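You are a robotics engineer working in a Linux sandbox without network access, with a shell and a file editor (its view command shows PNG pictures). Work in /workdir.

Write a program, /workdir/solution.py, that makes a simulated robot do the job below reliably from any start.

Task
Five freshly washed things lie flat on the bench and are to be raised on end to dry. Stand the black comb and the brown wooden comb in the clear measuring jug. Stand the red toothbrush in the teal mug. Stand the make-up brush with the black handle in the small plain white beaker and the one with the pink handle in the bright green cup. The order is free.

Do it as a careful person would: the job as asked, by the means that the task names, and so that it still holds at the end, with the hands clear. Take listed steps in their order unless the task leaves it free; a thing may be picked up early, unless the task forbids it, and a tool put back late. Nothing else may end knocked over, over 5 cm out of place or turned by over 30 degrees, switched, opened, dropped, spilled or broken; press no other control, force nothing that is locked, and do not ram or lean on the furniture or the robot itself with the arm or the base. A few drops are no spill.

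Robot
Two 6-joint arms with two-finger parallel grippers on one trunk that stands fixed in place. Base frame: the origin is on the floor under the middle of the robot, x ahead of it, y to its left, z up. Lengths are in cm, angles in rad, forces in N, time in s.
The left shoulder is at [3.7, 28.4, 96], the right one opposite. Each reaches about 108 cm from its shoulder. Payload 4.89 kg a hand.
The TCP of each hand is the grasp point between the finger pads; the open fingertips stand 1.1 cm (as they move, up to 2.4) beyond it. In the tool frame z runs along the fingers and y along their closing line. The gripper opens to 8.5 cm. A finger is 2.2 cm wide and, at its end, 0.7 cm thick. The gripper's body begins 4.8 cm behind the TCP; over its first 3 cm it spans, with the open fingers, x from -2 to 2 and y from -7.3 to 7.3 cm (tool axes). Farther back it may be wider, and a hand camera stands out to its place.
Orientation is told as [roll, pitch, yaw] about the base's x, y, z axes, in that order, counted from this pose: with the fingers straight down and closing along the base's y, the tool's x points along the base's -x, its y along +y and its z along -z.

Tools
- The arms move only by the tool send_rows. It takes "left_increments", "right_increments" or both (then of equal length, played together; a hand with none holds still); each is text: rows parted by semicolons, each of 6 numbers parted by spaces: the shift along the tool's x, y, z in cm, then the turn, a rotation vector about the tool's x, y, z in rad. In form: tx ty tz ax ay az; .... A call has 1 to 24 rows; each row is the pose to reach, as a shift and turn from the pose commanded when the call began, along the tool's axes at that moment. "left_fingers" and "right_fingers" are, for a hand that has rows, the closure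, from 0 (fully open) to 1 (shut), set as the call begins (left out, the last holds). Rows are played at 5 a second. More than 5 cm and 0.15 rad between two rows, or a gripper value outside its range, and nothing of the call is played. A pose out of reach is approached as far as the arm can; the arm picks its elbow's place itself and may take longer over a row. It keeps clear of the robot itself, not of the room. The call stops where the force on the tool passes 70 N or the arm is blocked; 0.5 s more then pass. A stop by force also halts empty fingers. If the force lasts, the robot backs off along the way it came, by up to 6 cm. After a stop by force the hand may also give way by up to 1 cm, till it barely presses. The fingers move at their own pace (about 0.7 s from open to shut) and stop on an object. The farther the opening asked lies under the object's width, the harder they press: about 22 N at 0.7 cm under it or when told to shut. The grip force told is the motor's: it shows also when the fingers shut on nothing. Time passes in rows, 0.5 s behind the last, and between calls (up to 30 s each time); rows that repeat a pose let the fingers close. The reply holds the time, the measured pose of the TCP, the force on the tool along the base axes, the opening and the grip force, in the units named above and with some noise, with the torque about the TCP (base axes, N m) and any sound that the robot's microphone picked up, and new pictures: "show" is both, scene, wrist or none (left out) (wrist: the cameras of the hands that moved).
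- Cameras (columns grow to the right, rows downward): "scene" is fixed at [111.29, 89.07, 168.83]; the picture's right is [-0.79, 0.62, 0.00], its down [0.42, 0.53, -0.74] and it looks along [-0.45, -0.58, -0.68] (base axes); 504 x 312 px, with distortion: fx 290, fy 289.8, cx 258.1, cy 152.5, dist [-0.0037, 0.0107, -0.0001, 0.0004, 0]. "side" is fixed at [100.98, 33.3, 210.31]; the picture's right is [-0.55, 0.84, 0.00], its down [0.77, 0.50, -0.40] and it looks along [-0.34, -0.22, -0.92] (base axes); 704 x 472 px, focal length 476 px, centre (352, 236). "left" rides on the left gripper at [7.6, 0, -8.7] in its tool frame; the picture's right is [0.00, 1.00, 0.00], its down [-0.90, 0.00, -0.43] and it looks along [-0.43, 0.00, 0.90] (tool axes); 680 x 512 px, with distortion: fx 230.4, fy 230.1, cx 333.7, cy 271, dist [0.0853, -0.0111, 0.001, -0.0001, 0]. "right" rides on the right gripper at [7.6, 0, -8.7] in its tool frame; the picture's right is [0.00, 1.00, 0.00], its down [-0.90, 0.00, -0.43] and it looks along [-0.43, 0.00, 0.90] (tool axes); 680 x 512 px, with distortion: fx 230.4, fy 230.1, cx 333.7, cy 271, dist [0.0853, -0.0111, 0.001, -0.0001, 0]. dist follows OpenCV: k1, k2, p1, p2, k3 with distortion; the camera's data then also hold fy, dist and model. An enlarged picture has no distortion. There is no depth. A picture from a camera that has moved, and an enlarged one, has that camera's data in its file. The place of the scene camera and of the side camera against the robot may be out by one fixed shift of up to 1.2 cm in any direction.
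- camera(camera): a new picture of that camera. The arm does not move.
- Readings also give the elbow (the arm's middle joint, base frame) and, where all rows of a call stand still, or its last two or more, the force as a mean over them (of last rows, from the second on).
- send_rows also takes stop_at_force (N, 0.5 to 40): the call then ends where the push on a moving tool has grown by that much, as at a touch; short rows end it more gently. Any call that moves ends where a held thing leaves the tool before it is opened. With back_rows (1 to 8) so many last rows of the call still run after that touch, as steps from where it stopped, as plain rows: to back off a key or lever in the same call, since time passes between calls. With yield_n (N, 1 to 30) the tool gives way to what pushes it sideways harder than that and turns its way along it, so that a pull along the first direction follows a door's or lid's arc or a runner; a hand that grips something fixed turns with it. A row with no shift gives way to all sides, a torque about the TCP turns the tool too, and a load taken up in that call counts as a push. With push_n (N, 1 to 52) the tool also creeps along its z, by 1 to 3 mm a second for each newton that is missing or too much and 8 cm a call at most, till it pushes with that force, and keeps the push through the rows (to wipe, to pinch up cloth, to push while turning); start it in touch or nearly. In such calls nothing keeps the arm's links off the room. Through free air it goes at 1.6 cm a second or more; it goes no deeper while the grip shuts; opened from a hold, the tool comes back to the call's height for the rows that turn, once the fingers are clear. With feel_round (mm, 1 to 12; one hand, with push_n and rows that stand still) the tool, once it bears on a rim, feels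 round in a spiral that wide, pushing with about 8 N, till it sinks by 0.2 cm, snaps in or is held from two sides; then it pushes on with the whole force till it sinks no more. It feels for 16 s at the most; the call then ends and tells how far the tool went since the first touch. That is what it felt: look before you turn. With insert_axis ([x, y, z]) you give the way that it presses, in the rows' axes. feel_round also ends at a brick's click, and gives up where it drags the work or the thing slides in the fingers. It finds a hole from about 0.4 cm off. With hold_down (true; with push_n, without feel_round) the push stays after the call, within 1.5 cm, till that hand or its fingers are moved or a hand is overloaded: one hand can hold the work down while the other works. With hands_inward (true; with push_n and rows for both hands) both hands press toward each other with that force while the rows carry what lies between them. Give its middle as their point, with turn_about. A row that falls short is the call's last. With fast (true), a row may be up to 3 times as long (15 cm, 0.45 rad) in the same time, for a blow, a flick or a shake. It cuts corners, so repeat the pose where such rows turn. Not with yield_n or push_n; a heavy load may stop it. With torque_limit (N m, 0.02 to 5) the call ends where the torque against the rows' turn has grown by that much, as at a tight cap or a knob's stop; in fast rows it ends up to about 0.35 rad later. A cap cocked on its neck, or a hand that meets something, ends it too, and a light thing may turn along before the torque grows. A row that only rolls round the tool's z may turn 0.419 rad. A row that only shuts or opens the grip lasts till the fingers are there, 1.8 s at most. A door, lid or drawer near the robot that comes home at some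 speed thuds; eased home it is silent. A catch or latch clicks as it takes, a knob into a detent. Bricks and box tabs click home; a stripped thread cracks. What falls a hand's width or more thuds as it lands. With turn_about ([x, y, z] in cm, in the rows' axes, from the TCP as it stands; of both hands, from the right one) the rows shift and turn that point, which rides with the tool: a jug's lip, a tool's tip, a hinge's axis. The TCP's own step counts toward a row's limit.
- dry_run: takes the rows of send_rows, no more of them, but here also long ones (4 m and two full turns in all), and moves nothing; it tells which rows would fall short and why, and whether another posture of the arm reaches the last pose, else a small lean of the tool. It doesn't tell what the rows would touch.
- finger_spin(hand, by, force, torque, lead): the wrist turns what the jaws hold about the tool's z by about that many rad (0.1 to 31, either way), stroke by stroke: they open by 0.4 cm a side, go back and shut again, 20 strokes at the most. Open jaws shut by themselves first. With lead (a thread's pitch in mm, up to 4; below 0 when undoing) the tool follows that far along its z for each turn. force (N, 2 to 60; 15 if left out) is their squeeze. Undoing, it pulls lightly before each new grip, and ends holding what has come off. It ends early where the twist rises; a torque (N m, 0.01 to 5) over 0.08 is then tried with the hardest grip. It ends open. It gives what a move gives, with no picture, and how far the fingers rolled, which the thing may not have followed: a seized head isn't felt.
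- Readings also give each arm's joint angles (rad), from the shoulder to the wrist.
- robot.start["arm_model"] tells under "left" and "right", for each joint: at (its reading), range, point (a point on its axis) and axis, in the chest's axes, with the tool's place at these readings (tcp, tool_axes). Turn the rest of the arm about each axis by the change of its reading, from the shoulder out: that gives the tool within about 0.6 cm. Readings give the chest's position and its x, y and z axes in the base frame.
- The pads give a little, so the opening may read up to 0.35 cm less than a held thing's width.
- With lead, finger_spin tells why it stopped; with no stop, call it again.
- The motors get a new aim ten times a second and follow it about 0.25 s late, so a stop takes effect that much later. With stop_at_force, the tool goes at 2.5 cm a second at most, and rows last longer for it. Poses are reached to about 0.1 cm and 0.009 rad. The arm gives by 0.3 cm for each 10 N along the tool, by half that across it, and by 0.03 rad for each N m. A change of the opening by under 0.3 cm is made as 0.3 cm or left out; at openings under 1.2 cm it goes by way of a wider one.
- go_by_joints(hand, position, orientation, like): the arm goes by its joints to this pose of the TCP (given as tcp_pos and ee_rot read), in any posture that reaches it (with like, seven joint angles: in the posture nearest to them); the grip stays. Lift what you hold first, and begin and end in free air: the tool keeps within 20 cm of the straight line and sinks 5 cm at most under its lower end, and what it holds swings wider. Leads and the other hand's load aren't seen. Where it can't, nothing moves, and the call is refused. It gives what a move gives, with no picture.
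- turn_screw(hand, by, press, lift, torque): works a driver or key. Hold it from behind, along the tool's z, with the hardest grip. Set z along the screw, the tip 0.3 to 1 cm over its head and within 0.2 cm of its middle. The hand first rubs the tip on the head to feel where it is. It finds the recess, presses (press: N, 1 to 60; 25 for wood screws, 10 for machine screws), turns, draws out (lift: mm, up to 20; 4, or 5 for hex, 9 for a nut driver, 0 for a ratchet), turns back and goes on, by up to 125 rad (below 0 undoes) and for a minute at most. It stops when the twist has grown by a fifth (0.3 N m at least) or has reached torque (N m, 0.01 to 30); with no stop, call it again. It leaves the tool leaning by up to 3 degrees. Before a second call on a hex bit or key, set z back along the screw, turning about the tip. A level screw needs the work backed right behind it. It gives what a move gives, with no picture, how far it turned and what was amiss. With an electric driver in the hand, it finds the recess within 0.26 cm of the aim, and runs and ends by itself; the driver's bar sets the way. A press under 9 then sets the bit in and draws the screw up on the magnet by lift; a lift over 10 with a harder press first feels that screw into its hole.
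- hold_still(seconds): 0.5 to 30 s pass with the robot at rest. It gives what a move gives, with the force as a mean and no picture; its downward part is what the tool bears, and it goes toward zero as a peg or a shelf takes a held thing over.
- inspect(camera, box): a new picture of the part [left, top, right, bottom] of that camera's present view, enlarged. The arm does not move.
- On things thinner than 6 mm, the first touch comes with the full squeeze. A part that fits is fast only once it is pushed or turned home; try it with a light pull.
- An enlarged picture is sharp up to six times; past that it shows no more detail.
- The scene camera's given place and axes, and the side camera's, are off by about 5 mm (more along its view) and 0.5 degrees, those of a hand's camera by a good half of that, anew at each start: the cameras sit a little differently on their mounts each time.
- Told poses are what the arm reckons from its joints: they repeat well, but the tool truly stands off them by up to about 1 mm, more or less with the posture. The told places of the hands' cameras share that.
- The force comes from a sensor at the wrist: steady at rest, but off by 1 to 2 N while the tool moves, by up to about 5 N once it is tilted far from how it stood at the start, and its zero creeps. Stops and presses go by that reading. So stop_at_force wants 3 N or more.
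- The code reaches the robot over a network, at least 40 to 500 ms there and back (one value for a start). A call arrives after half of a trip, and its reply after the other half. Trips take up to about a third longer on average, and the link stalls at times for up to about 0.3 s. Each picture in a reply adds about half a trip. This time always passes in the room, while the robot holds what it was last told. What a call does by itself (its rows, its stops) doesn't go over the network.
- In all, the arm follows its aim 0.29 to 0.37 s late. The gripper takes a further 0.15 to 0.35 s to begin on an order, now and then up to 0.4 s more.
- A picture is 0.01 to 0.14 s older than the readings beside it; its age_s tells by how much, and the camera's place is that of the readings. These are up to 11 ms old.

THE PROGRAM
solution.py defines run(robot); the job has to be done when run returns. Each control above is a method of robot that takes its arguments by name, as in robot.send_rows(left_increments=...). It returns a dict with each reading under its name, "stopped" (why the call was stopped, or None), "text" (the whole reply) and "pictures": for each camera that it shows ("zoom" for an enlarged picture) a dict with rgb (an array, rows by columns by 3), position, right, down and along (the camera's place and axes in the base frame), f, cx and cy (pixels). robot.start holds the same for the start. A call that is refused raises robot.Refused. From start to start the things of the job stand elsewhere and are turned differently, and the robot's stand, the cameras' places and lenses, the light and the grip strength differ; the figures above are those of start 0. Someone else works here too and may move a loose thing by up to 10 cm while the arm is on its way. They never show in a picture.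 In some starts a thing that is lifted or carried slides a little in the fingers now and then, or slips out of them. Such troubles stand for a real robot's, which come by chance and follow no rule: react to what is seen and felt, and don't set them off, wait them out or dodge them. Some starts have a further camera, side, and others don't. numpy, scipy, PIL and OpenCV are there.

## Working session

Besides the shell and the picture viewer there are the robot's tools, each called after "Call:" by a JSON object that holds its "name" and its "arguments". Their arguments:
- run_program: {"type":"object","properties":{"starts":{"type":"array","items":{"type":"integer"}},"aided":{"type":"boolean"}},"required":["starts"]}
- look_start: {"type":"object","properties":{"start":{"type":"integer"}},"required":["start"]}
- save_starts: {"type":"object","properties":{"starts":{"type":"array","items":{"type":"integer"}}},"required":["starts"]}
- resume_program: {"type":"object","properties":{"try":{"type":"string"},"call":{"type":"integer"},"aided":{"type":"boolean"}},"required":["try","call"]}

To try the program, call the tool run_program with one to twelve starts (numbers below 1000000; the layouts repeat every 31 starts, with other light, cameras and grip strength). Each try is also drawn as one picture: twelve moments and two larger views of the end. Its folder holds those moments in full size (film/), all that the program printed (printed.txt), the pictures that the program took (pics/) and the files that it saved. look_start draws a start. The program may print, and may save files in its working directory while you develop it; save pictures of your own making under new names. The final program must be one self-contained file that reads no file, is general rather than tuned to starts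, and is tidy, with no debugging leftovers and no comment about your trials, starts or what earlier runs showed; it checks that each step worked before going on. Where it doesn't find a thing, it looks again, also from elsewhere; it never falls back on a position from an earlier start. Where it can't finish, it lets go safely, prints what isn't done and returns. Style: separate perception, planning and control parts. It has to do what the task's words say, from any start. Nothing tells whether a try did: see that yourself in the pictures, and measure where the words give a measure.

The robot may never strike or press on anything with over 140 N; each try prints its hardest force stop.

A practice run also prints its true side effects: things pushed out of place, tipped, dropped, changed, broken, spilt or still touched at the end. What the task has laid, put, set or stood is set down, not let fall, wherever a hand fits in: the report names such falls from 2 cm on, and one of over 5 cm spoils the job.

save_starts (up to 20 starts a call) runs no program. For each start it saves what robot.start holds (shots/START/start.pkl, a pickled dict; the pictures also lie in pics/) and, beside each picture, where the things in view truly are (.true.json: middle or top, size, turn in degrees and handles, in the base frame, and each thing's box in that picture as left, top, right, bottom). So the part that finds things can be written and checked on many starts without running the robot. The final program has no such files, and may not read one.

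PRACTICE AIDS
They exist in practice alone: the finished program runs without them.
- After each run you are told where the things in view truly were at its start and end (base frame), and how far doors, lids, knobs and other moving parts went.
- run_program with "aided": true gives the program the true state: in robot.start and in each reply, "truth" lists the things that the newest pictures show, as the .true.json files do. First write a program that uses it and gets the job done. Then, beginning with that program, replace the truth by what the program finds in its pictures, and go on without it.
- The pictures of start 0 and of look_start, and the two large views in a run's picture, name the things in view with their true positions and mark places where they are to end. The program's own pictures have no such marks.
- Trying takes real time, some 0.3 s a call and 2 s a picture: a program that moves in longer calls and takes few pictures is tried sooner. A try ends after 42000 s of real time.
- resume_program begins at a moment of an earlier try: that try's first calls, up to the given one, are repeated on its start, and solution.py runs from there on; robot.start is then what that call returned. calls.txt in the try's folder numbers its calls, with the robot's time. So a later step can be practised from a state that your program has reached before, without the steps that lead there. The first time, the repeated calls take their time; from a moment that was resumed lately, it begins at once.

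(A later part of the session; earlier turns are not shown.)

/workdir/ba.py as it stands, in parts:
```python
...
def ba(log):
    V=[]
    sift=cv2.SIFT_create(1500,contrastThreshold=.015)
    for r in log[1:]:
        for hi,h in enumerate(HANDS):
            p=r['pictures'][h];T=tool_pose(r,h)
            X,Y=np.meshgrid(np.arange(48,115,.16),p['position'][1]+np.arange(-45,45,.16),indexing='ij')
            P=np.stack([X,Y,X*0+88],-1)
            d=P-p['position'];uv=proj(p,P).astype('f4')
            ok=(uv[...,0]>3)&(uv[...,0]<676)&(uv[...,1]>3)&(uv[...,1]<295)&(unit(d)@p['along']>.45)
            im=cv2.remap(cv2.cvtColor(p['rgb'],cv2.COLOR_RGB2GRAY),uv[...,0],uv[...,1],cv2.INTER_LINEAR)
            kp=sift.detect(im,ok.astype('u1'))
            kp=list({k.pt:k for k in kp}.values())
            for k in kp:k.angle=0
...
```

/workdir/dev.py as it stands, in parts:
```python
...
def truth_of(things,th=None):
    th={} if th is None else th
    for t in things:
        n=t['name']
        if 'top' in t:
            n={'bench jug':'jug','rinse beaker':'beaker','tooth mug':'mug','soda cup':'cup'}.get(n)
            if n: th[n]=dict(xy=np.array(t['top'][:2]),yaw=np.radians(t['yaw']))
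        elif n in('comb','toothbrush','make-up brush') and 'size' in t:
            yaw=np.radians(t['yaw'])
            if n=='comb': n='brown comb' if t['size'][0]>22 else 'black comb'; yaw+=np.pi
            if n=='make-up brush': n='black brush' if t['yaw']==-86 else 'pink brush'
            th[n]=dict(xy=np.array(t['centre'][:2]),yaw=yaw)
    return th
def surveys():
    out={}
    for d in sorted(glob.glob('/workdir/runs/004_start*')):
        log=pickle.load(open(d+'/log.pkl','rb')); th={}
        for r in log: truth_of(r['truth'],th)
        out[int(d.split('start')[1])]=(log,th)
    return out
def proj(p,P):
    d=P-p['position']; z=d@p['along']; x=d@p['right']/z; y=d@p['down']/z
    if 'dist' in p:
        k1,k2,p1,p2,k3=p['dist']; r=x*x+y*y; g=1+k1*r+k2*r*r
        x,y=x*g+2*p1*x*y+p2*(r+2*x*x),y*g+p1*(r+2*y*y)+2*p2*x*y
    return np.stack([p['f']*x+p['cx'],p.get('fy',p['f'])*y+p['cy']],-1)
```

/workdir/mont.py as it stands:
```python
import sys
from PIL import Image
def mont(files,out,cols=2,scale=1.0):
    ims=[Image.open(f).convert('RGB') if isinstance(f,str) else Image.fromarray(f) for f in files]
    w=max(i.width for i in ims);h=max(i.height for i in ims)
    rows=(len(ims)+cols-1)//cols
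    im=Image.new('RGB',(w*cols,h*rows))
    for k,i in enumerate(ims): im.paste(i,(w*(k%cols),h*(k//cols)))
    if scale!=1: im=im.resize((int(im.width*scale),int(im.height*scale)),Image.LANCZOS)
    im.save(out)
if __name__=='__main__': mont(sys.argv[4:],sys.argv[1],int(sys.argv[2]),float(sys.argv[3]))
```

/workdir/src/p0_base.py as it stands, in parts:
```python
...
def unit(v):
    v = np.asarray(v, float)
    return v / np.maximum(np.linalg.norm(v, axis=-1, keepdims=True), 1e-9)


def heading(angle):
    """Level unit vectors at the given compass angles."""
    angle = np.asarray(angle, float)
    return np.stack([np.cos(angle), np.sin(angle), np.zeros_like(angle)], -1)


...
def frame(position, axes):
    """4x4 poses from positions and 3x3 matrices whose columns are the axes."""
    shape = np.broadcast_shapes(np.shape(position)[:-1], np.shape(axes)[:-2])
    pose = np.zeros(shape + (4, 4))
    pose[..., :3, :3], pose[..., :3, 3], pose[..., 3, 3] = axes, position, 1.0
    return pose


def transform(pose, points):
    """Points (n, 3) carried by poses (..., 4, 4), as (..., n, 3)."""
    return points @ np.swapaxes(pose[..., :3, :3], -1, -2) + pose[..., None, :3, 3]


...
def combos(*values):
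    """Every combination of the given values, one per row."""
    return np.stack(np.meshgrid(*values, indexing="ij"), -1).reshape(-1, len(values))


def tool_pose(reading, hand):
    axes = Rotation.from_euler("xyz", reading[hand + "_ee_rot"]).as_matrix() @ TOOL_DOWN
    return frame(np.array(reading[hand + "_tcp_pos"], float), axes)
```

```bash
cd /workdir; cat > src/p1_models.py <<'E'

# ======================================================================================
# Descriptions: what the vessels, the things and the hand are like
# ======================================================================================

BENCH_HEIGHTS = np.arange(78.0, 94.0, 0.25)    # the bench top is measured within this range
AREA = np.array([[42.0, -92.0], [118.0, 88.0]])  # the level region that is searched


@dataclass(frozen=True)
class VesselKind:
    """An open cone. Radii are outer ones; a clear vessel has a handle and a spout."""
    name: str
    colour: str
    base: float
    rim: float
    height: float
    wall: float = 0.3
    floor: float = 0.5

    @property
    def clear(self):
        return self.colour == "tint"


JUG = VesselKind("clear measuring jug", "tint", 4.9, 6.0, 14.5, 0.25, 0.4)
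MUG = VesselKind("teal mug", "teal", 3.0, 3.6, 10.0)
CUP = VesselKind("bright green cup", "green", 3.3, 4.0, 7.5)
BEAKER = VesselKind("white beaker", "white", 2.7, 3.2, 8.0)
VESSELS = (MUG, CUP, BEAKER, JUG)
JUG_HANDLE = np.array([[5.9, 13.0], [8.6, 13.0], [9.6, 11.8], [9.6, 3.0]])  # (radius, height)


@dataclass(frozen=True)
class ThingKind:
    """A long thing. Its own x runs from the handle's end (the foot) to the head."""
    name: str
    vessel: VesselKind
    outline: tuple      # (x, least y, greatest y) as it lies
    parts: tuple        # (from x, to x, colour); the first is the handle
    level: float        # height of its axis as it lies
    grips: tuple        # x of the places where it may be pinched
    width: float        # between the pads there
    flat: bool = False  # flat things show either face and need level jaws

    @property
    def length(self):
        return self.outline[-1][0]

    def edges(self, x):
        knots = np.array(self.outline)
        return np.interp(x, knots[:, 0], knots[:, 1]), np.interp(x, knots[:, 0], knots[:, 2])


def comb(name, colour, length, grips):
    half = length / 2
    outline = ((0, -1.4, 0.5), (half - 2, -1.4, -0.05), (half, -1.4, -0.45),
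               (half + 0.1, -1.4, 1.4), (length, -1.4, 1.4))
    parts = ((0, half, colour), (half, length, colour))
    return ThingKind(name, JUG, outline, parts, 0.25, grips, 2.8, flat=True)


def make_up_brush(name, colour, vessel):
    radii = ((0, 0.4), (8.4, 0.75), (10.9, 0.8), (13.0, 1.1), (14.3, 0.9), (14.8, 0.3))
    parts = ((0, 8.4, colour), (8.7, 10.6, "metal"), (10.9, 14.8, "hair"))
    return ThingKind(name, vessel, tuple((x, -r, r) for x, r in radii), parts, 0.95, (9.9,), 1.6)


def toothbrush(name, colour, vessel):
    radii = ((0, 0.4), (7, 0.7), (9.9, 0.58), (10, 0.3), (15.1, 0.3), (15.2, 0.55), (18, 0.55))
    parts = ((0, 10, colour), (10, 15.1, colour), (15.6, 18, "white"))
    return ThingKind(name, vessel, tuple((x, -r, r) for x, r in radii), parts, 0.45, (13.0,), 0.6)


THINGS = (
    comb("black comb", "black", 19.0, (16.0, 17.2)),
    comb("brown comb", "brown", 24.0, (17.0, 18.5, 20.0)),
    make_up_brush("black make-up brush", "black", BEAKER),
    make_up_brush("pink make-up brush", "pink", CUP),
    toothbrush("red toothbrush", "red", MUG),
)


def chain(start, end, radius, count):
    """Spheres (x, y, z, radius) along a line; the ends may have a leading shape."""
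    share = np.linspace(0, 1, count)[:, None]
    centres = np.asarray(start)[..., None, :] * (1 - share) + np.asarray(end)[..., None, :] * share
    return np.concatenate([centres, np.full(centres.shape[:-1] + (1,), radius)], -1)


@dataclass
class Vessel:
    kind: VesselKind
    centre: np.ndarray      # of its underside
    handle: float = 0.0     # compass angle of the handle
    score: float = 0.0

    def fittings(self):
        """Spheres that fill the handle and the spout."""
        if not self.kind.clear:
            return np.zeros((0, 4))
        out = heading(self.handle)
        knots = self.centre + JUG_HANDLE[:, :1] * out + JUG_HANDLE[:, 1:] * UP
        spout = self.centre - self.kind.rim * out + (self.kind.height - 1.0) * UP
        return np.vstack([chain(knots[0], knots[1], 1.2, 3), chain(knots[2], knots[3], 1.2, 8),
                          np.r_[spout, 1.3]])

    def hides(self, eye, points):
        """Whether the vessel stands between an eye and the points."""
        kind, hidden = self.kind, np.zeros(points.shape[:-1], bool)
        for share in np.linspace(0, 1, 6):
            part = (self.centre[2] + share * kind.height - eye[2]) / (points[..., 2] - eye[2])
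            off = eye[:2] + part[..., None] * (points[..., :2] - eye[:2]) - self.centre[:2]
            radius = kind.base + share * (kind.rim - kind.base) + 0.2
            hidden |= (part < 1) & (off[..., 0] ** 2 + off[..., 1] ** 2 < radius ** 2)
        return hidden


@dataclass
class Thing:
    kind: ThingKind
    pose: np.ndarray        # its own frame, with the origin at the foot
    score: float = 0.0

    def point(self, x):
        return self.pose[:3, 3] + np.multiply.outer(x, self.pose[:3, 0])

    def spheres(self):
        local = thing_spheres(self.kind)
        return np.c_[transform(self.pose, local[:, :3]), local[:, 3]]


def thing_spheres(kind):
    """Spheres that fill a thing, in its own frame."""
    x = np.linspace(0.4, kind.length - 0.4, int(kind.length))
    low, high = kind.edges(x)
    if kind.flat:
        return np.vstack([np.c_[x, y, 0 * x, 0 * x + 0.35] for y in (low + 0.3, high - 0.3)])
    return np.c_[x, 0 * x, 0 * x, high]


JAW_MAX = 8.5
PAD_HALF_WIDTH = 1.1
PAD_THICKNESS = 0.75
CAMERA_SPHERES = np.array([[8.3, 0, -10.0, 2.4], [6.5, 0, -12.0, 1.6], [4.5, 0, -13.0, 1.6]])


def fingertip(opening):
    """How far the fingertips stand beyond the TCP: they swing forward as the jaws shut."""
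    return 1.1 + np.sqrt(5.75 ** 2 - (opening / 2 - 0.55) ** 2) - 4.4


def pad_spheres(opening):
    tip, y = fingertip(opening), (opening + PAD_THICKNESS) / 2
    centres = combos([-0.7, 0, 0.7], [-y, y], tip - np.array([0.4, 1.1, 1.9, 2.7]))
    return np.c_[centres, np.full(len(centres), 0.45)]


def gripper_spheres(opening):
    """Spheres that fill the gripper behind its pads, in the tool frame."""
    tip, half, shut = fingertip(opening), opening / 2, 1 - opening / JAW_MAX
    knuckle = (6.2 - 0.65 * shut ** 2, -8.8 + 2.4 * shut)
    links = (((half + 0.8, tip - 1.8), (half + 0.9, tip - 3.6), 0.65, 0.3, 3),
             ((half + 1.0, tip - 4.4), (half + 2.5, tip - 5.1), 0.8, 0.6, 2),
             ((half + 2.6, tip - 5.3), knuckle, 0.85, 0.5, 5),
             ((half + 0.8, tip - 4.5), (1.6, -7.5), 0.9, 1.1, 4))
    parts = [chain([x, side * a[0], a[1]], [x, side * b[0], b[1]], radius, count)
             for a, b, radius, spread, count in links
             for side in (-1, 1) for x in (-spread, spread)]
    parts.append(chain([0, -3.2, -8.3], [0, 3.2, -8.3], 2.0, 4))
    parts.append(chain([0, 0, -11.0], [0, 0, -14.0], 3.9, 2))
    return np.vstack(parts)

E
cat > src/p2_perception.py <<'E'

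# ======================================================================================
# Perception
# ======================================================================================

def ramp(value, none, full):
    return np.clip((value - none) / (full - none), 0, 1)


def band(value, a, b, c, d):
    return ramp(value, a, b) * ramp(value, d, c)


def blur(image, sigma):
    return cv2.GaussianBlur(image.astype(np.float32), (0, 0), sigma)


def lookup(image, u, v):
    """Bilinear samples of an image at pixel coordinates of any shape."""
    pad = -u.size % 512 or 512
    maps = [np.pad(c.ravel().astype(np.float32), (0, pad)).reshape(-1, 512) for c in (u, v)]
    values = cv2.remap(image, *maps, cv2.INTER_LINEAR, borderMode=cv2.BORDER_CONSTANT)
    return values.reshape((-1,) + image.shape[2:])[:u.size].reshape(u.shape + image.shape[2:])


def colour_layers(rgb):
    """How much each pixel is of each colour, judged against the bench's wood beside it."""
    log = np.log(blur(rgb, 0.6) + 10)
    a, b, light = log[..., 0] - log[..., 1], log[..., 1] - log[..., 2], log.mean(2)
    woody = (a > 0.03) & (a < 0.4) & (b > 0.1) & (b < 0.6) & (light > 3.7)
    if woody.sum() < 500:
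        woody[:] = True
    for spread in (1.0, 0.1):
        near = woody & (abs(a - np.median(a[woody])) < spread) & (abs(b - np.median(b[woody])) < spread)
        woody = near if near.any() else woody
    a, b = a - np.median(a[woody]), b - np.median(b[woody])
    wood = band(a, -0.10, -0.06, 0.07, 0.11) * band(b, -0.16, -0.10, 0.12, 0.2) * ramp(light, 3.3, 3.7)
    size = wood.shape[::-1]
    sums = [cv2.resize(blur(cv2.resize(layer, None, fx=0.125, fy=0.125, interpolation=cv2.INTER_AREA), 2.5), size)
            for layer in (light * wood, wood)]
    shade = light - (sums[0] + 0.01 * np.median(light[woody])) / (sums[1] + 0.01)
    layers = {
        "wood": wood * ramp(shade, -0.6, -0.35),
        "black": band(a, -0.45, -0.3, 0.02, 0.12) * ramp(b, -0.55, -0.4)
        * np.maximum(ramp(b, -0.08, -0.17) * ramp(shade, -0.1, -0.4), ramp(shade, -0.7, -1.1)),
        "brown": band(a, 0.08, 0.18, 0.55, 0.7) * band(b, -0.22, -0.12, 0.2, 0.35) * ramp(shade, 0.0, -0.25),
        "red": ramp(a, 0.3, 0.65) * band(b, -0.65, -0.5, -0.13, -0.03),
        "pink": band(a, 0.03, 0.15, 0.5, 0.65) * band(b, -0.7, -0.55, -0.33, -0.2) * ramp(shade, -0.4, -0.15),
        "hair": band(a, -0.08, 0.03, 0.4, 0.55) * band(b, -0.45, -0.3, -0.03, 0.08) * ramp(shade, -0.3, -0.6),
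        "metal": band(a, -0.15, -0.08, 0.2, 0.3) * band(b, -0.25, -0.15, 0.2, 0.3) * ramp(shade, -0.8, -0.45),
        "white": band(a, -0.3, -0.2, -0.06, -0.01) * band(b, -0.42, -0.32, -0.15, -0.08) * ramp(shade, -1.2, -0.9),
        "green": ramp(a, -0.2, -0.4) * ramp(b, -0.05, 0.1),
        "teal": ramp(a, -0.25, -0.45) * band(b, -0.6, -0.48, -0.1, 0.0),
        "tint": -(light + 2 * b),       # clear plastic darkens and greys what lies behind it
        "light": light,
        "tone": np.dstack([2 * a, 2 * b, shade]),
    }
    return {name: layer.astype(np.float32) for name, layer in layers.items()}


class Camera:
    """The lens and place of one picture; mount is the camera's offset in the tool frame."""

    def __init__(self, picture, tool, mount=np.zeros(3)):
        self.eye = np.asarray(picture["position"], float) + tool[:3, :3] @ mount
        self.axes = np.array([picture["right"], picture["down"], picture["along"]], float)
        self.focal = picture["f"], picture.get("fy", picture["f"])
        self.middle = picture["cx"], picture["cy"]
        self.dist = picture.get("dist", np.zeros(5))

    def pixels(self, points):
        """Pixel coordinates of points; those behind or far beside the lens get (-9, -9)."""
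        local = (points - self.eye) @ self.axes.T
        depth = np.maximum(local[..., 2], 1e-3)
        x, y = local[..., 0] / depth, local[..., 1] / depth
        k1, k2, p1, p2, k3 = self.dist
        r = np.minimum(x * x + y * y, 4.0)
        gain = 1 + r * (k1 + r * (k2 + r * k3))
        u = self.focal[0] * (x * gain + 2 * p1 * x * y + p2 * (r + 2 * x * x)) + self.middle[0]
        v = self.focal[1] * (y * gain + 2 * p2 * x * y + p1 * (r + 2 * y * y)) + self.middle[1]
        return np.where(r < 4, u, -9), np.where(r < 4, v, -9)


class View(Camera):
    """A hand camera's picture, sorted by colour, with the gripper masked out."""

    def __init__(self, reading, hand, mount):
        picture, self.tool = reading["pictures"][hand], tool_pose(reading, hand)
        super().__init__(picture, self.tool, mount)
        self.layers = colour_layers(picture["rgb"])
        self.open = np.zeros(picture["rgb"].shape[:2], np.float32)
        self.open[2:-2, 2:-2] = 1
        opening = float(np.clip(reading[hand + "_grip_width"], 0, JAW_MAX))
        self.mask(np.vstack([pad_spheres(opening), gripper_spheres(opening)]), 0.2)

    def mask(self, spheres, margin):
        """Leave out the pixels that show these spheres, given in the tool frame."""
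        ring = heading(np.linspace(0, 2 * np.pi, 12, endpoint=False))
        centres = transform(self.tool, spheres[:, :3])
        sight = unit(centres - self.eye)
        across = unit(np.cross(sight, self.axes[0]))
        spokes = ring[:, :1] * across[:, None] + ring[:, 1:2] * np.cross(sight, across)[:, None]
        u, v = self.pixels(centres[:, None] + spokes * (1.05 * spheres[:, 3, None, None] + margin))
        for outline in np.stack([u, v], -1):
            outline = outline[outline[:, 0] != -9].round().astype(np.int32)
            if len(outline) > 2:
                cv2.fillConvexPoly(self.open, outline, 0.0)

    def sample(self, layer, points):
        """A layer's values at the points, and whether the picture shows them."""
        u, v = self.pixels(points)
        return lookup(self.layers[layer], u, v), lookup(self.open, u, v) > 0.99

    def detail(self, points):
        """The weight of this view at the points: near and steep views count most."""
        ray = points - self.eye
        distance = np.linalg.norm(ray, axis=-1)
        return (40 / distance) ** 2 * (ray[..., 2] / distance) ** 2

    def onto(self, points, height):
        """Where the sight lines through the points meet a level."""
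        ray = points - self.eye
        return self.eye + ray * (height - self.eye[2]) / np.minimum(ray[..., 2:], -1e-3)


def polish(score, start, steps, rounds=5):
    """Climb a score, which takes rows of parameters, on ever finer grids."""
    pattern = combos(*[[0, -1, 1]] * len(start)) * steps
    best = np.asarray(start, float)
    for level in range(rounds):
        for _ in range(6):
            trials = best + pattern / 2 ** level
            values = score(trials)
            best = trials[np.argmax(values)]
            if np.argmax(values) == 0:
                break
    return best, float(values.max())


def peaks(rows, values, count, apart):
    """Indices of the best rows that lie apart from each other."""
    values, chosen = values.astype(float), []
    while len(chosen) < count and np.isfinite(values).any():
        chosen.append(int(np.argmax(values)))
        values[np.linalg.norm(rows - rows[chosen[-1]], axis=1) < apart] = -np.inf
    return chosen


def level_grid(step, height, low=AREA[0], high=AREA[1]):
    x, y = np.meshgrid(np.arange(low[0], high[0], step), np.arange(low[1], high[1], step), indexing="ij")
    return np.stack([x, y, np.full_like(x, height)], -1)


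def camera_mount(readings, hand):
    """The camera's offset from its stated place, from where its pictures show the open pads."""
    tool = tool_pose(readings[-1], hand)
    camera = Camera(readings[-1]["pictures"][hand], tool)
    brightest = np.max([reading["pictures"][hand]["rgb"] for reading in readings], 0)
    image = np.log(brightest.mean(2) + 20).astype(np.float32)
    x, y, z = PAD_HALF_WIDTH, JAW_MAX / 2, fingertip(JAW_MAX) - 0.2
    edges = [(chain([x, s * (y + 0.15), z], [x, s * (y + 0.55), z], 0, 5), [0, 0, 1]) for s in (-1, 1)]
    edges += [(chain([0.8 * x, s * y, z], [-0.8 * x, s * y, z], 0, 8), [0, -s, 0]) for s in (-1, 1)]
    edges += [(chain([-x, s * y, z - 0.4], [-x, s * y, z - 3.1], 0, 10), [0, -s, 0]) for s in (-1, 1)]
    points = np.vstack([line[:, :3] for line, _ in edges])
    outward = np.vstack([np.tile(normal, (len(line), 1)) for line, normal in edges])

    def contrast(mounts, gap=0.07):
        outer, inner = (lookup(image, *camera.pixels(transform(tool, points + side * outward - mounts[:, None])))
                        for side in (gap, -gap))
        return (outer - inner).mean(1) - 0.1 * (mounts ** 2).sum(1)

    trials = combos(*[np.arange(-0.6, 0.61, 0.15)] * 3)
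    return polish(contrast, trials[np.argmax(contrast(trials, 0.15))], [0.08] * 3, 3)[0]


def bench_height(views):
    """The level at which the views agree best on what the bench looks like."""
    def disagreement(height):
        points = level_grid(0.6, height)
        values, seen = map(np.array, zip(*(view.sample("tone", points) for view in views)))
        count = seen.sum(0)
        mean = (values * seen[..., None]).sum(0) / np.maximum(count, 1)[..., None]
        spread = (abs(values - mean).sum(-1) * seen).sum(0) / np.maximum(count, 1)
        return np.minimum(spread, 0.3)[count > 2].mean()

    coarse = min(BENCH_HEIGHTS[::4], key=disagreement)
    return float(min(BENCH_HEIGHTS[abs(BENCH_HEIGHTS - coarse) < 1], key=disagreement))


def fused(views, layers, points, vessels=()):
    """The layers' means over the views that show the points, and the views' total weight."""
    totals, weights = {layer: 0.0 for layer in layers}, 0.0
    for view in views:
        u, v = view.pixels(points)
        seen = lookup(view.open, u, v) > 0.99
        for vessel in vessels:
            if not vessel.kind.clear:
                seen &= ~vessel.hides(view.eye, points)
        weight = seen * view.detail(points)
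        weights = weights + weight
        for layer in totals:
            totals[layer] = totals[layer] + weight * lookup(view.layers[layer], u, v)
    return {layer: (total / (weights + 1e-3)).astype(np.float32) for layer, total in totals.items()}, weights


def bench_outline(views, height):
    """The convex outline of the wooden top."""
    points = level_grid(0.5, height)
    wood = (fused(views, ["wood"], points)[0]["wood"] > 0.5).astype(np.uint8)
    labels, _ = ndimage.label(cv2.morphologyEx(wood, cv2.MORPH_OPEN, np.ones((5, 5), np.uint8)))
    labels[labels == 0] = -1
    largest = np.argmax(np.bincount(labels[labels > 0], minlength=1))
    return cv2.convexHull(points[labels == largest][:, :2].astype(np.float32))[:, 0]


def inset(outline, points):
    """How far level points lie inside a convex outline."""
    along = unit(np.roll(outline, -1, 0) - outline)
    inward = np.c_[-along[:, 1], along[:, 0]]
    inward *= np.sign(((outline.mean(0) - outline) * inward).sum(1, keepdims=True))
    return (points[..., :2] @ inward.T - (outline * inward).sum(1)).min(-1)


# ---- Vessels -------------------------------------------------------------------------

def silhouette(view, kind, centres):
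    """Points on the outline of vessels as the view casts it on the bench, and outward normals."""
    lift = view.eye[2] - centres[:, 2:]
    scale = lift / np.maximum(lift - kind.height, 1.0)
    offset = (centres - view.eye) * [1, 1, 0] * (scale - 1)
    radius = kind.rim * scale
    distance = np.linalg.norm(offset, axis=1, keepdims=True) + 1e-6
    tangent = np.arccos(np.clip((kind.base - radius) / distance, -1, 1))
    ones, arc, side = np.ones_like(tangent), np.linspace(-1, 1, 20), np.linspace(0.15, 0.85, 5)
    angle = np.hstack([tangent * arc, np.pi + (np.pi - tangent) * arc[2::3], tangent + 0 * side, 0 * side - tangent])
    share = ones * np.r_[np.ones(20), np.zeros(6), side, side]
    real = (share == 1) | (tangent < 3.1)
    normals = heading(angle + np.arctan2(offset[:, 1:2], offset[:, :1]))
    reach = kind.base + share * (radius - kind.base)
    return centres[:, None] + share[..., None] * offset[:, None] + reach[..., None] * normals, normals, real


def vessel_scores(views, kind, centres, gap=0.25):
    """How well a vessel's outline shows at each centre (0 to 1), and how much of it is in view."""
    total, weights = np.zeros(len(centres)), np.zeros(len(centres))
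    for view in views:
        near = np.flatnonzero(view.detail(centres) > 0.12)
        if not len(near):
            continue
        points, normals, real = silhouette(view, kind, centres[near])
        inner, inner_seen = view.sample(kind.colour, points - gap * normals)
        outer, outer_seen = view.sample(kind.colour, points + gap * normals)
        step = np.clip((inner - outer) / 0.12, -1, 1) if kind.clear else inner - outer
        weight = (inner_seen & outer_seen & real) * np.minimum(view.detail(centres[near]), 1.5)[:, None]
        total[near] += (step * weight).sum(1) / real.sum(1)
        weights[near] += weight.sum(1) / real.sum(1)
    return total / (weights + 0.15), weights


def fit_vessel(views, kind, centre):
    def score(rows):
        return vessel_scores(views, kind, np.c_[rows, np.full(len(rows), centre[2])])[0]

    best, value = polish(score, centre[:2], [0.4, 0.4], 4)
    return Vessel(kind, np.r_[best, centre[2]], score=value)


def find_vessel(views, kind, centres):
    """The best fit of a vessel among candidate centres, or None."""
    if not kind.clear:
        centres = centres[fused(views, [kind.colour], centres + UP * kind.height / 2)[0][kind.colour] > 0.35]
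    if not len(centres):
        return None
    values = vessel_scores(views, kind, centres, 0.6)[0]
    fits = [fit_vessel(views, kind, centres[i]) for i in peaks(centres, values, 4, 2.5)]
    return max(fits, key=lambda vessel: vessel.score)


def handle_angle(views, jug):
    """The compass angle at which the views show the edges of a jug's handle."""
    angles = np.radians(np.arange(0, 360, 3))
    out, across = heading(angles)[:, None], heading(angles + np.pi / 2)[:, None]
    path = np.vstack([np.linspace(a, b, 6) for a, b in zip(JUG_HANDLE + [0.6, 0], JUG_HANDLE[1:])])
    spine = jug.centre + path[:, :1] * out + path[:, 1:] * UP
    total, weights = 0.0, 1e-3
    for view in views:
        for side in (-1, 1):
            inner, seen = view.sample("tint", spine + side * 0.6 * across)
            outer, _ = view.sample("tint", spine + side * 1.4 * across)
            weight = seen * view.detail(spine)
            total = total + (weight * np.clip(inner - outer, -0.12, 0.12)).sum(1)
            weights = weights + weight.sum(1)
    return float(angles[np.argmax(ndimage.gaussian_filter1d(total / weights, 1, mode="wrap"))])


# ---- Things --------------------------------------------------------------------------

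def pattern_of(kind, step=0.3):
    """Points of a thing's own frame, by colour, with weights: for its parts, and against its surround."""
    grid = combos(np.arange(-0.9, kind.length + 0.95, step), np.arange(-2.4, 2.45, step), [0.0])
    x, y = grid[:, 0], grid[:, 1]
    low, high = kind.edges(x)
    outside = np.maximum(np.maximum(low - y, y - high), np.maximum(-x, x - kind.length))
    pattern = []
    for start, end, colour in kind.parts:
        share = (end - start) / sum(b - a for a, b, _ in kind.parts)
        body = (outside < -0.05) & (x >= start) & (x < end)
        ring = (outside > 0.15) & (outside < 0.8) & (np.clip(x, 0, kind.length - 0.01) >= start) \
            & (np.clip(x, 0, kind.length - 0.01) < end) & (colour != "metal")
        weights = np.r_[np.full(body.sum(), share / body.sum()), np.full(ring.sum(), -share / max(ring.sum(), 1))]
        pattern.append((colour, np.vstack([grid[body], grid[ring]]), weights))
    return pattern


def lying_poses(kind, rows, face):
    """Poses from rows of (x, y, z of the middle, compass angle, slope); face is 1 or -1."""
    along = heading(rows[:, 3]) * np.cos(rows[:, 4:]) + UP * np.sin(rows[:, 4:])
    across = face * heading(rows[:, 3] + np.pi / 2)
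    return frame(rows[:, :3] - along * kind.length / 2, np.stack([along, across, np.cross(along, across)], -1))


def thing_scores(views, kind, poses, vessels=()):
    """How well a thing shows at each pose (0 to 1), and the share of it that is in view."""
    total, shown = 0.0, 0.0
    for colour, points, weights in pattern_of(kind):
        values, seen = fused(views, [colour], transform(poses, points), vessels)
        total = total + values[colour] @ weights
        shown = shown + (seen > 0) @ np.maximum(weights, 0)
    return total, shown


def find_lying(views, kind, height, vessels, low=AREA[0], high=AREA[1]):
    """The best fit of a thing that lies on the given level, or None."""
    cell, level = 0.25, height + kind.level
    grid = level_grid(cell, level, low, high)
    pattern = pattern_of(kind, 0.6)
    maps = fused(views, {colour for colour, _, _ in pattern}, grid, vessels)[0]
    key = blur(maps[kind.parts[0][2]], 1)
    slim = (key > 0.25) & (key > blur(key, 6) + 0.08)
    seeds = grid[::2, ::2][slim[::2, ::2]]
    if not len(seeds):
        return None
    seeds = seeds[np.argsort(-key[::2, ::2][slim[::2, ::2]])[:900]]
    maps = {colour: blur(layer, 0.8) for colour, layer in maps.items()}
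    pivot = np.array([kind.parts[0][1] / 2, np.mean(kind.edges(kind.parts[0][1] / 2)), 0])
    rows, faces, values = [], [], []
    for face, angle in product((1, -1) if kind.flat else (1,), np.radians(np.arange(0, 360, 4))):
        pose = lying_poses(kind, np.array([[0, 0, 0, angle, 0]]), face)[0]
        middles = seeds - transform(pose, pivot[None])
        value = 0.0
        for colour, points, weights in pattern:
            cells = (middles[:, None, :2] + transform(pose, points)[:, :2] - low) / cell
            value = value + lookup(maps[colour], cells[..., 1], cells[..., 0]) @ weights
        rows.append(np.r_[middles[np.argmax(value)], angle, 0])
        faces.append(face)
        values.append(value.max())
    rows = np.array(rows)
    apart = np.c_[rows[:, :2], 8 * heading(rows[:, 3]), 5 * np.array(faces)]
    fits = [fit_lying(views, kind, rows[i], faces[i], vessels) for i in peaks(apart, np.array(values), 3, 3.0)]
    return max(fits, key=lambda thing: thing.score)


def fit_lying(views, kind, row, face, vessels):
    views = [view for view in views if view.detail(row[:3]) > 0.15] or views
    vessels = [vessel for vessel in vessels if np.linalg.norm(vessel.centre - row[:3]) < 30]

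    def poses(trials):
        rows = np.tile(row, (len(trials), 1))
        rows[:, [0, 1, 3]] = trials
        return lying_poses(kind, rows, face)

    best, value = polish(lambda trials: thing_scores(views, kind, poses(trials), vessels)[0],
                         row[[0, 1, 3]], [0.3, 0.3, 0.03], 3)
    return Thing(kind, poses(best[None])[0], value)

E
cat > tp.py <<'E'
import time,sys
for f in('p0_base','p1_models','p2_perception'): exec(open(f'src/{f}.py').read())
import pickle,glob
from dev import truth_of,surveys,mont
OLD=surveys()
def layout_truth(s):
    import json
    th={}
    for k in range(s%31,40,31):
        for f in glob.glob(f'shots/{k}/pics/*.true.json'): truth_of(json.load(open(f))['things'],th)
    if s%31 in OLD: th.update(OLD[s%31][1])
    return th
VN={'jug':JUG,'mug':MUG,'cup':CUP,'beaker':BEAKER}
TN=dict(zip(['black comb','brown comb','black brush','pink brush','toothbrush'],THINGS))
def load(d):
    log=pickle.load(open(d+'/log.pkl','rb'))
    m={h:camera_mount(log,h) for h in HANDS}
    return [View(r,h,m[h]) for r in log[1:] for h in HANDS],layout_truth(int(d.split('start')[1])),log
if __name__=='__main__':
  for d in sorted(glob.glob('runs/00[45]*'))[::-1][:int(sys.argv[1])]:
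    t=time.time();views,th,log=load(d);T=[time.time()-t];t=time.time()
    z=bench_height(views);ol=bench_outline(views,z);T.append(time.time()-t);t=time.time()
    g=level_grid(.8,z).reshape(-1,3);g=g[inset(ol,g)>1]
    vs=[];s=''
    for n,k in VN.items():
        v=find_vessel(views,k,g);vs.append(v);s+=f' {n} {v.score:.2f} {(v.centre[:2]-th[n]["xy"]).round(1)}'
        if n=='jug': s+=' h%.0f'%np.degrees((handle_angle(views,v)-th[n]['yaw']+np.pi)%(2*np.pi)-np.pi)
    T.append(time.time()-t);t=time.time()
    print(d[5:],z,ol[:,0].min(),s);s=''
    for n,k in TN.items():
        o=find_lying(views,k,z,vs);a=o.pose[:3,0]
        s+=f' {o.score:.2f} {(o.point(k.length/2)[:2]-th[n]["xy"]).round(1)} {np.degrees((np.arctan2(a[1],a[0])-th[n]["yaw"]+np.pi)%(2*np.pi)-np.pi):.0f}|'
    T.append(time.time()-t);print('    ',s,np.round(T,1))
E
python3 tp.py 14
```

```text
005_start61 86.25 58.5  jug 0.67 [-0.1 -0. ] h1 mug 0.65 [0. 0.] cup 0.77 [-0.1 -0. ] beaker 0.74 [-0.  0.]
      0.82 [0.2 0. ] -1| 0.98 [0.1 0. ] -1| 0.73 [-0.  -0.1] 1| 0.85 [-0.2  0. ] 1| 0.82 [ 0.3 -0.1] -0| [0.6 0.7 0.7 8.4]
005_start57 86.0 63.0  jug 0.60 [ 16.4 -77.1] h81 mug 0.75 [-0.1  0. ] cup 0.70 [-0.1 -0. ] beaker 0.58 [-0.1 -0. ]
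      0.79 [-0.   0.1] 0| 0.98 [-0.1 -0. ] 0| 0.67 [-0.1  0.1] 1| 0.82 [-0.2  0.2] 2| 0.65 [0.2 0. ] -0| [0.5 0.6 0.6 8.7]
005_start44 86.25 63.0  jug 0.51 [-0.1  0. ] h111 mug 0.60 [-0.1 -0.1] cup 0.69 [ 0. -0.] beaker 0.60 [-0.1 -0.2]
      0.72 [-0.2 -0.1] -1| 0.96 [-0.1 -0.2] -0| 0.69 [-0.  -0.1] 1| 0.75 [-0.2 -0.1] 2| 0.87 [0.2 0. ] 1| [0.3 0.7 0.7 8.9]
005_start41 86.25 53.0  jug 0.67 [-0.2 -0.1] h4 mug 0.74 [-0.1 -0.2] cup 0.69 [-0.1 -0.2] beaker 0.36 [-0.1 -0.4]
      0.92 [-0.1 -0.3] -1| 0.97 [-0.1 -0.4] 0| 0.58 [-14.8  65.5] 170| 0.71 [-0.2 -0.1] 2| 0.63 [ 0.  -0.1] 0| [0.3 0.6 0.7 8. ]
005_start38 86.5 53.5  jug 0.65 [ 0.1 -0. ] h-116 mug 0.59 [ 0.1 -0.1] cup 0.71 [0. 0.] beaker 0.67 [ 0.1 -0.1]
      0.81 [-0.  -0.2] 1| 0.95 [ 0.2 -0. ] -0| 0.54 [ 15.4 -50.8] -102| 0.77 [-0.3  0.1] 1| 0.82 [0.2 0. ] -0| [0.3 0.6 0.7 8.4]
005_start32 86.5 63.0  jug 0.66 [ 0.1 -0.1] h-1 mug 0.56 [-0.1 -0.1] cup 0.60 [-0.  -0.1] beaker 0.65 [-0.1 -0.1]
      0.79 [-0.1 -0.2] 0| 0.95 [ 0.1 -0. ] -0| 0.55 [-7.6 52.7] -9| 0.80 [-0.4  0.1] 2| 0.76 [-0.  0.] -1| [0.3 0.7 0.7 8.2]
004_start7 86.5 53.5  jug 0.60 [-0.  -0.1] h1 mug 0.80 [-0.  -0.2] cup 0.64 [ 0.  -0.2] beaker 0.61 [-0.1  0.1]
      0.94 [ 0.1 -0.1] 0| 0.97 [0.1 0.2] -0| 0.72 [-0.2 -0.1] 1| 0.82 [-0.4  0. ] 2| 0.85 [ 0.3 -0.2] 0| [0.3 0.5 0.6 8.1]
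004_start29 86.75 53.5  jug 0.64 [-0.  -0.2] h0 mug 0.53 [-0.  -0.5] cup 0.59 [ 0.1 -0. ] beaker 0.65 [-0.1 -0.1]
      0.71 [-0.  -0.5] -1| 0.93 [ 0.1 -0.1] 0| 0.73 [-0.2 -0.2] 1| 0.86 [-0.4 -0.1] 2| 0.63 [ 0.  -0.2] -1| [0.2 0.5 0.6 8.7]
004_start26 86.5 63.0  jug 0.51 [-0.   0.2] h165 mug 0.49 [-0. -0.] cup 0.55 [-0.1 -0.2] beaker 0.59 [-0. -0.]
      0.88 [ 0.1 -0.1] 1| 0.95 [ 0.2 -0.1] -0| 0.56 [-10.3  60.5] 148| 0.82 [-0.5  0. ] 2| 0.76 [ 0.2 -0.1] 0| [0.3 0.5 0.5 7.6]
004_start25 87.0 63.0  jug 0.54 [ 0.2 -0.1] h1 mug 0.53 [-0.1 -0.1] cup 0.47 [ 0.1 -0.3] beaker 0.43 [-0.  -0.1]
      0.83 [ 0.  -0.3] -0| 0.92 [ 0.2 -0.2] -1| 0.67 [-0.3 -0.3] 1| 0.79 [-0.6 -0. ] 2| 0.70 [-0.2  0.2] -0| [0.2 0.5 0.5 7.1]
004_start20 86.5 53.5  jug 0.66 [ 0. -0.] h0 mug 0.56 [-0.1 -0. ] cup 0.66 [-0.1 -0.2] beaker 0.56 [-0.1 -0.2]
      0.82 [ 0.1 -0. ] -0| 0.98 [ 0.1 -0. ] -0| 0.69 [-0.3  0. ] 0| 0.83 [-0.5  0.1] 2| 0.68 [-0.1  0. ] 1| [0.2 0.5 0.6 8.4]
004_start13 86.5 63.0  jug 0.51 [-0.1  0. ] h0 mug 0.75 [0. 0.] cup 0.63 [-0.1 -0. ] beaker 0.68 [-0.1  0. ]
      0.83 [-0.2 -0.1] -1| 0.98 [-0. -0.] -0| 0.80 [-0.3  0. ] 1| 0.83 [-0.5  0.2] 3| 0.74 [0.2 0.2] 0| [0.2 0.5 0.5 7. ]
004_start10 86.5 53.0  jug 0.60 [-0.1  0.1] h-32 mug 0.76 [ 0.1 -0.2] cup 0.68 [-0.  -0.2] beaker 0.33 [-0.   0.2]
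      0.73 [ 0.1 -0.1] -1| 0.98 [ 0.2 -0. ] -0| 0.71 [-0.3 -0.1] 1| 0.81 [-0.5 -0.2] 2| 0.83 [-0.  -0.1] 0| [0.2 0.5 0.6 7.4]
004_start1 86.5 63.0  jug 0.71 [ 0.  -0.1] h2 mug 0.58 [0.1 0.1] cup 0.68 [ 0.1 -0.1] beaker 0.72 [0. 0.]
      0.86 [-0.3 -0.4] 0| 0.89 [-0.  -0.3] 0| 0.74 [-0.1 -0. ] 1| 0.85 [-0.3  0.1] 3| 0.76 [-0.   0.1] 0| [0.2 0.5 0.5 7.6]
```

```bash
cd /workdir; cat > t2.py <<'E'
exec(open('tp.py').read().split("if __name__")[0])
out=[]
A={}
for d in sorted(glob.glob('runs/00[45]*')):
    views,th,log=load(d); c=np.r_[th['jug']['xy'],86]; o=heading(th['jug']['yaw']); ac=np.cross(UP,o)
    R,Z=np.meshgrid(np.arange(-9,13,.06),np.arange(17,-1,-.06))
    for name,P in (('side',c+R[...,None]*o+Z[...,None]*UP),('top13',c+R[...,None]*o+(Z[...,None]-8)*ac+13*UP),('top14.5',c+R[...,None]*o+(Z[...,None]-8)*ac+14.5*UP),('floor',c+R[...,None]*o+(Z[...,None]-8)*ac+.3*UP)):
        for v in views:
            if name=='side' and abs(unit(v.eye-c-8*o-8*UP)@ac)<.45: continue
            if 'e' not in v.layers:
                l=v.layers['light']; v.layers['e']=np.minimum(np.hypot(cv2.Sobel(l,-1,1,0),cv2.Sobel(l,-1,0,1))/8,.03)
            x,s=v.sample('e',P);w=s*v.detail(P)
            a=A.setdefault(name,[0,0]);a[0]+=x*w;a[1]+=w
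for k,a in A.items():
    m=a[0]/(a[1]+1e-6);m=(m-np.percentile(m,1))/(np.percentile(m,99.8)-np.percentile(m,1));im=np.dstack([np.clip(m*255,0,255).astype('u1')]*3).copy()
    for r in range(-8,13,2): cv2.putText(im,str(r),(int((r+9)/.06)-4,298),0,.35,(255,255,0));cv2.line(im,(int((r+9)/.06),280),(int((r+9)/.06),286),(255,255,0))
    for z in range(0,17,2): cv2.putText(im,str(z),(0,int((17-z)/.06)+3),0,.35,(255,255,0))
    out.append(im)
for d in ('runs/005_start41','runs/005_start38','runs/005_start32','runs/005_start57'):
    views,th,log=load(d)
    g=level_grid(.06,87,th['black brush']['xy']-[6,11],th['black brush']['xy']+[12,11])
    m=fused(views,['black','metal','hair'],g)[0]
    out.append((np.dstack([m['hair'],m['metal']*.5,m['black']])*255).astype('u1'))
mont(out,'m1.png',4)
E
python3 t2.py
```

```text
(no output)
```

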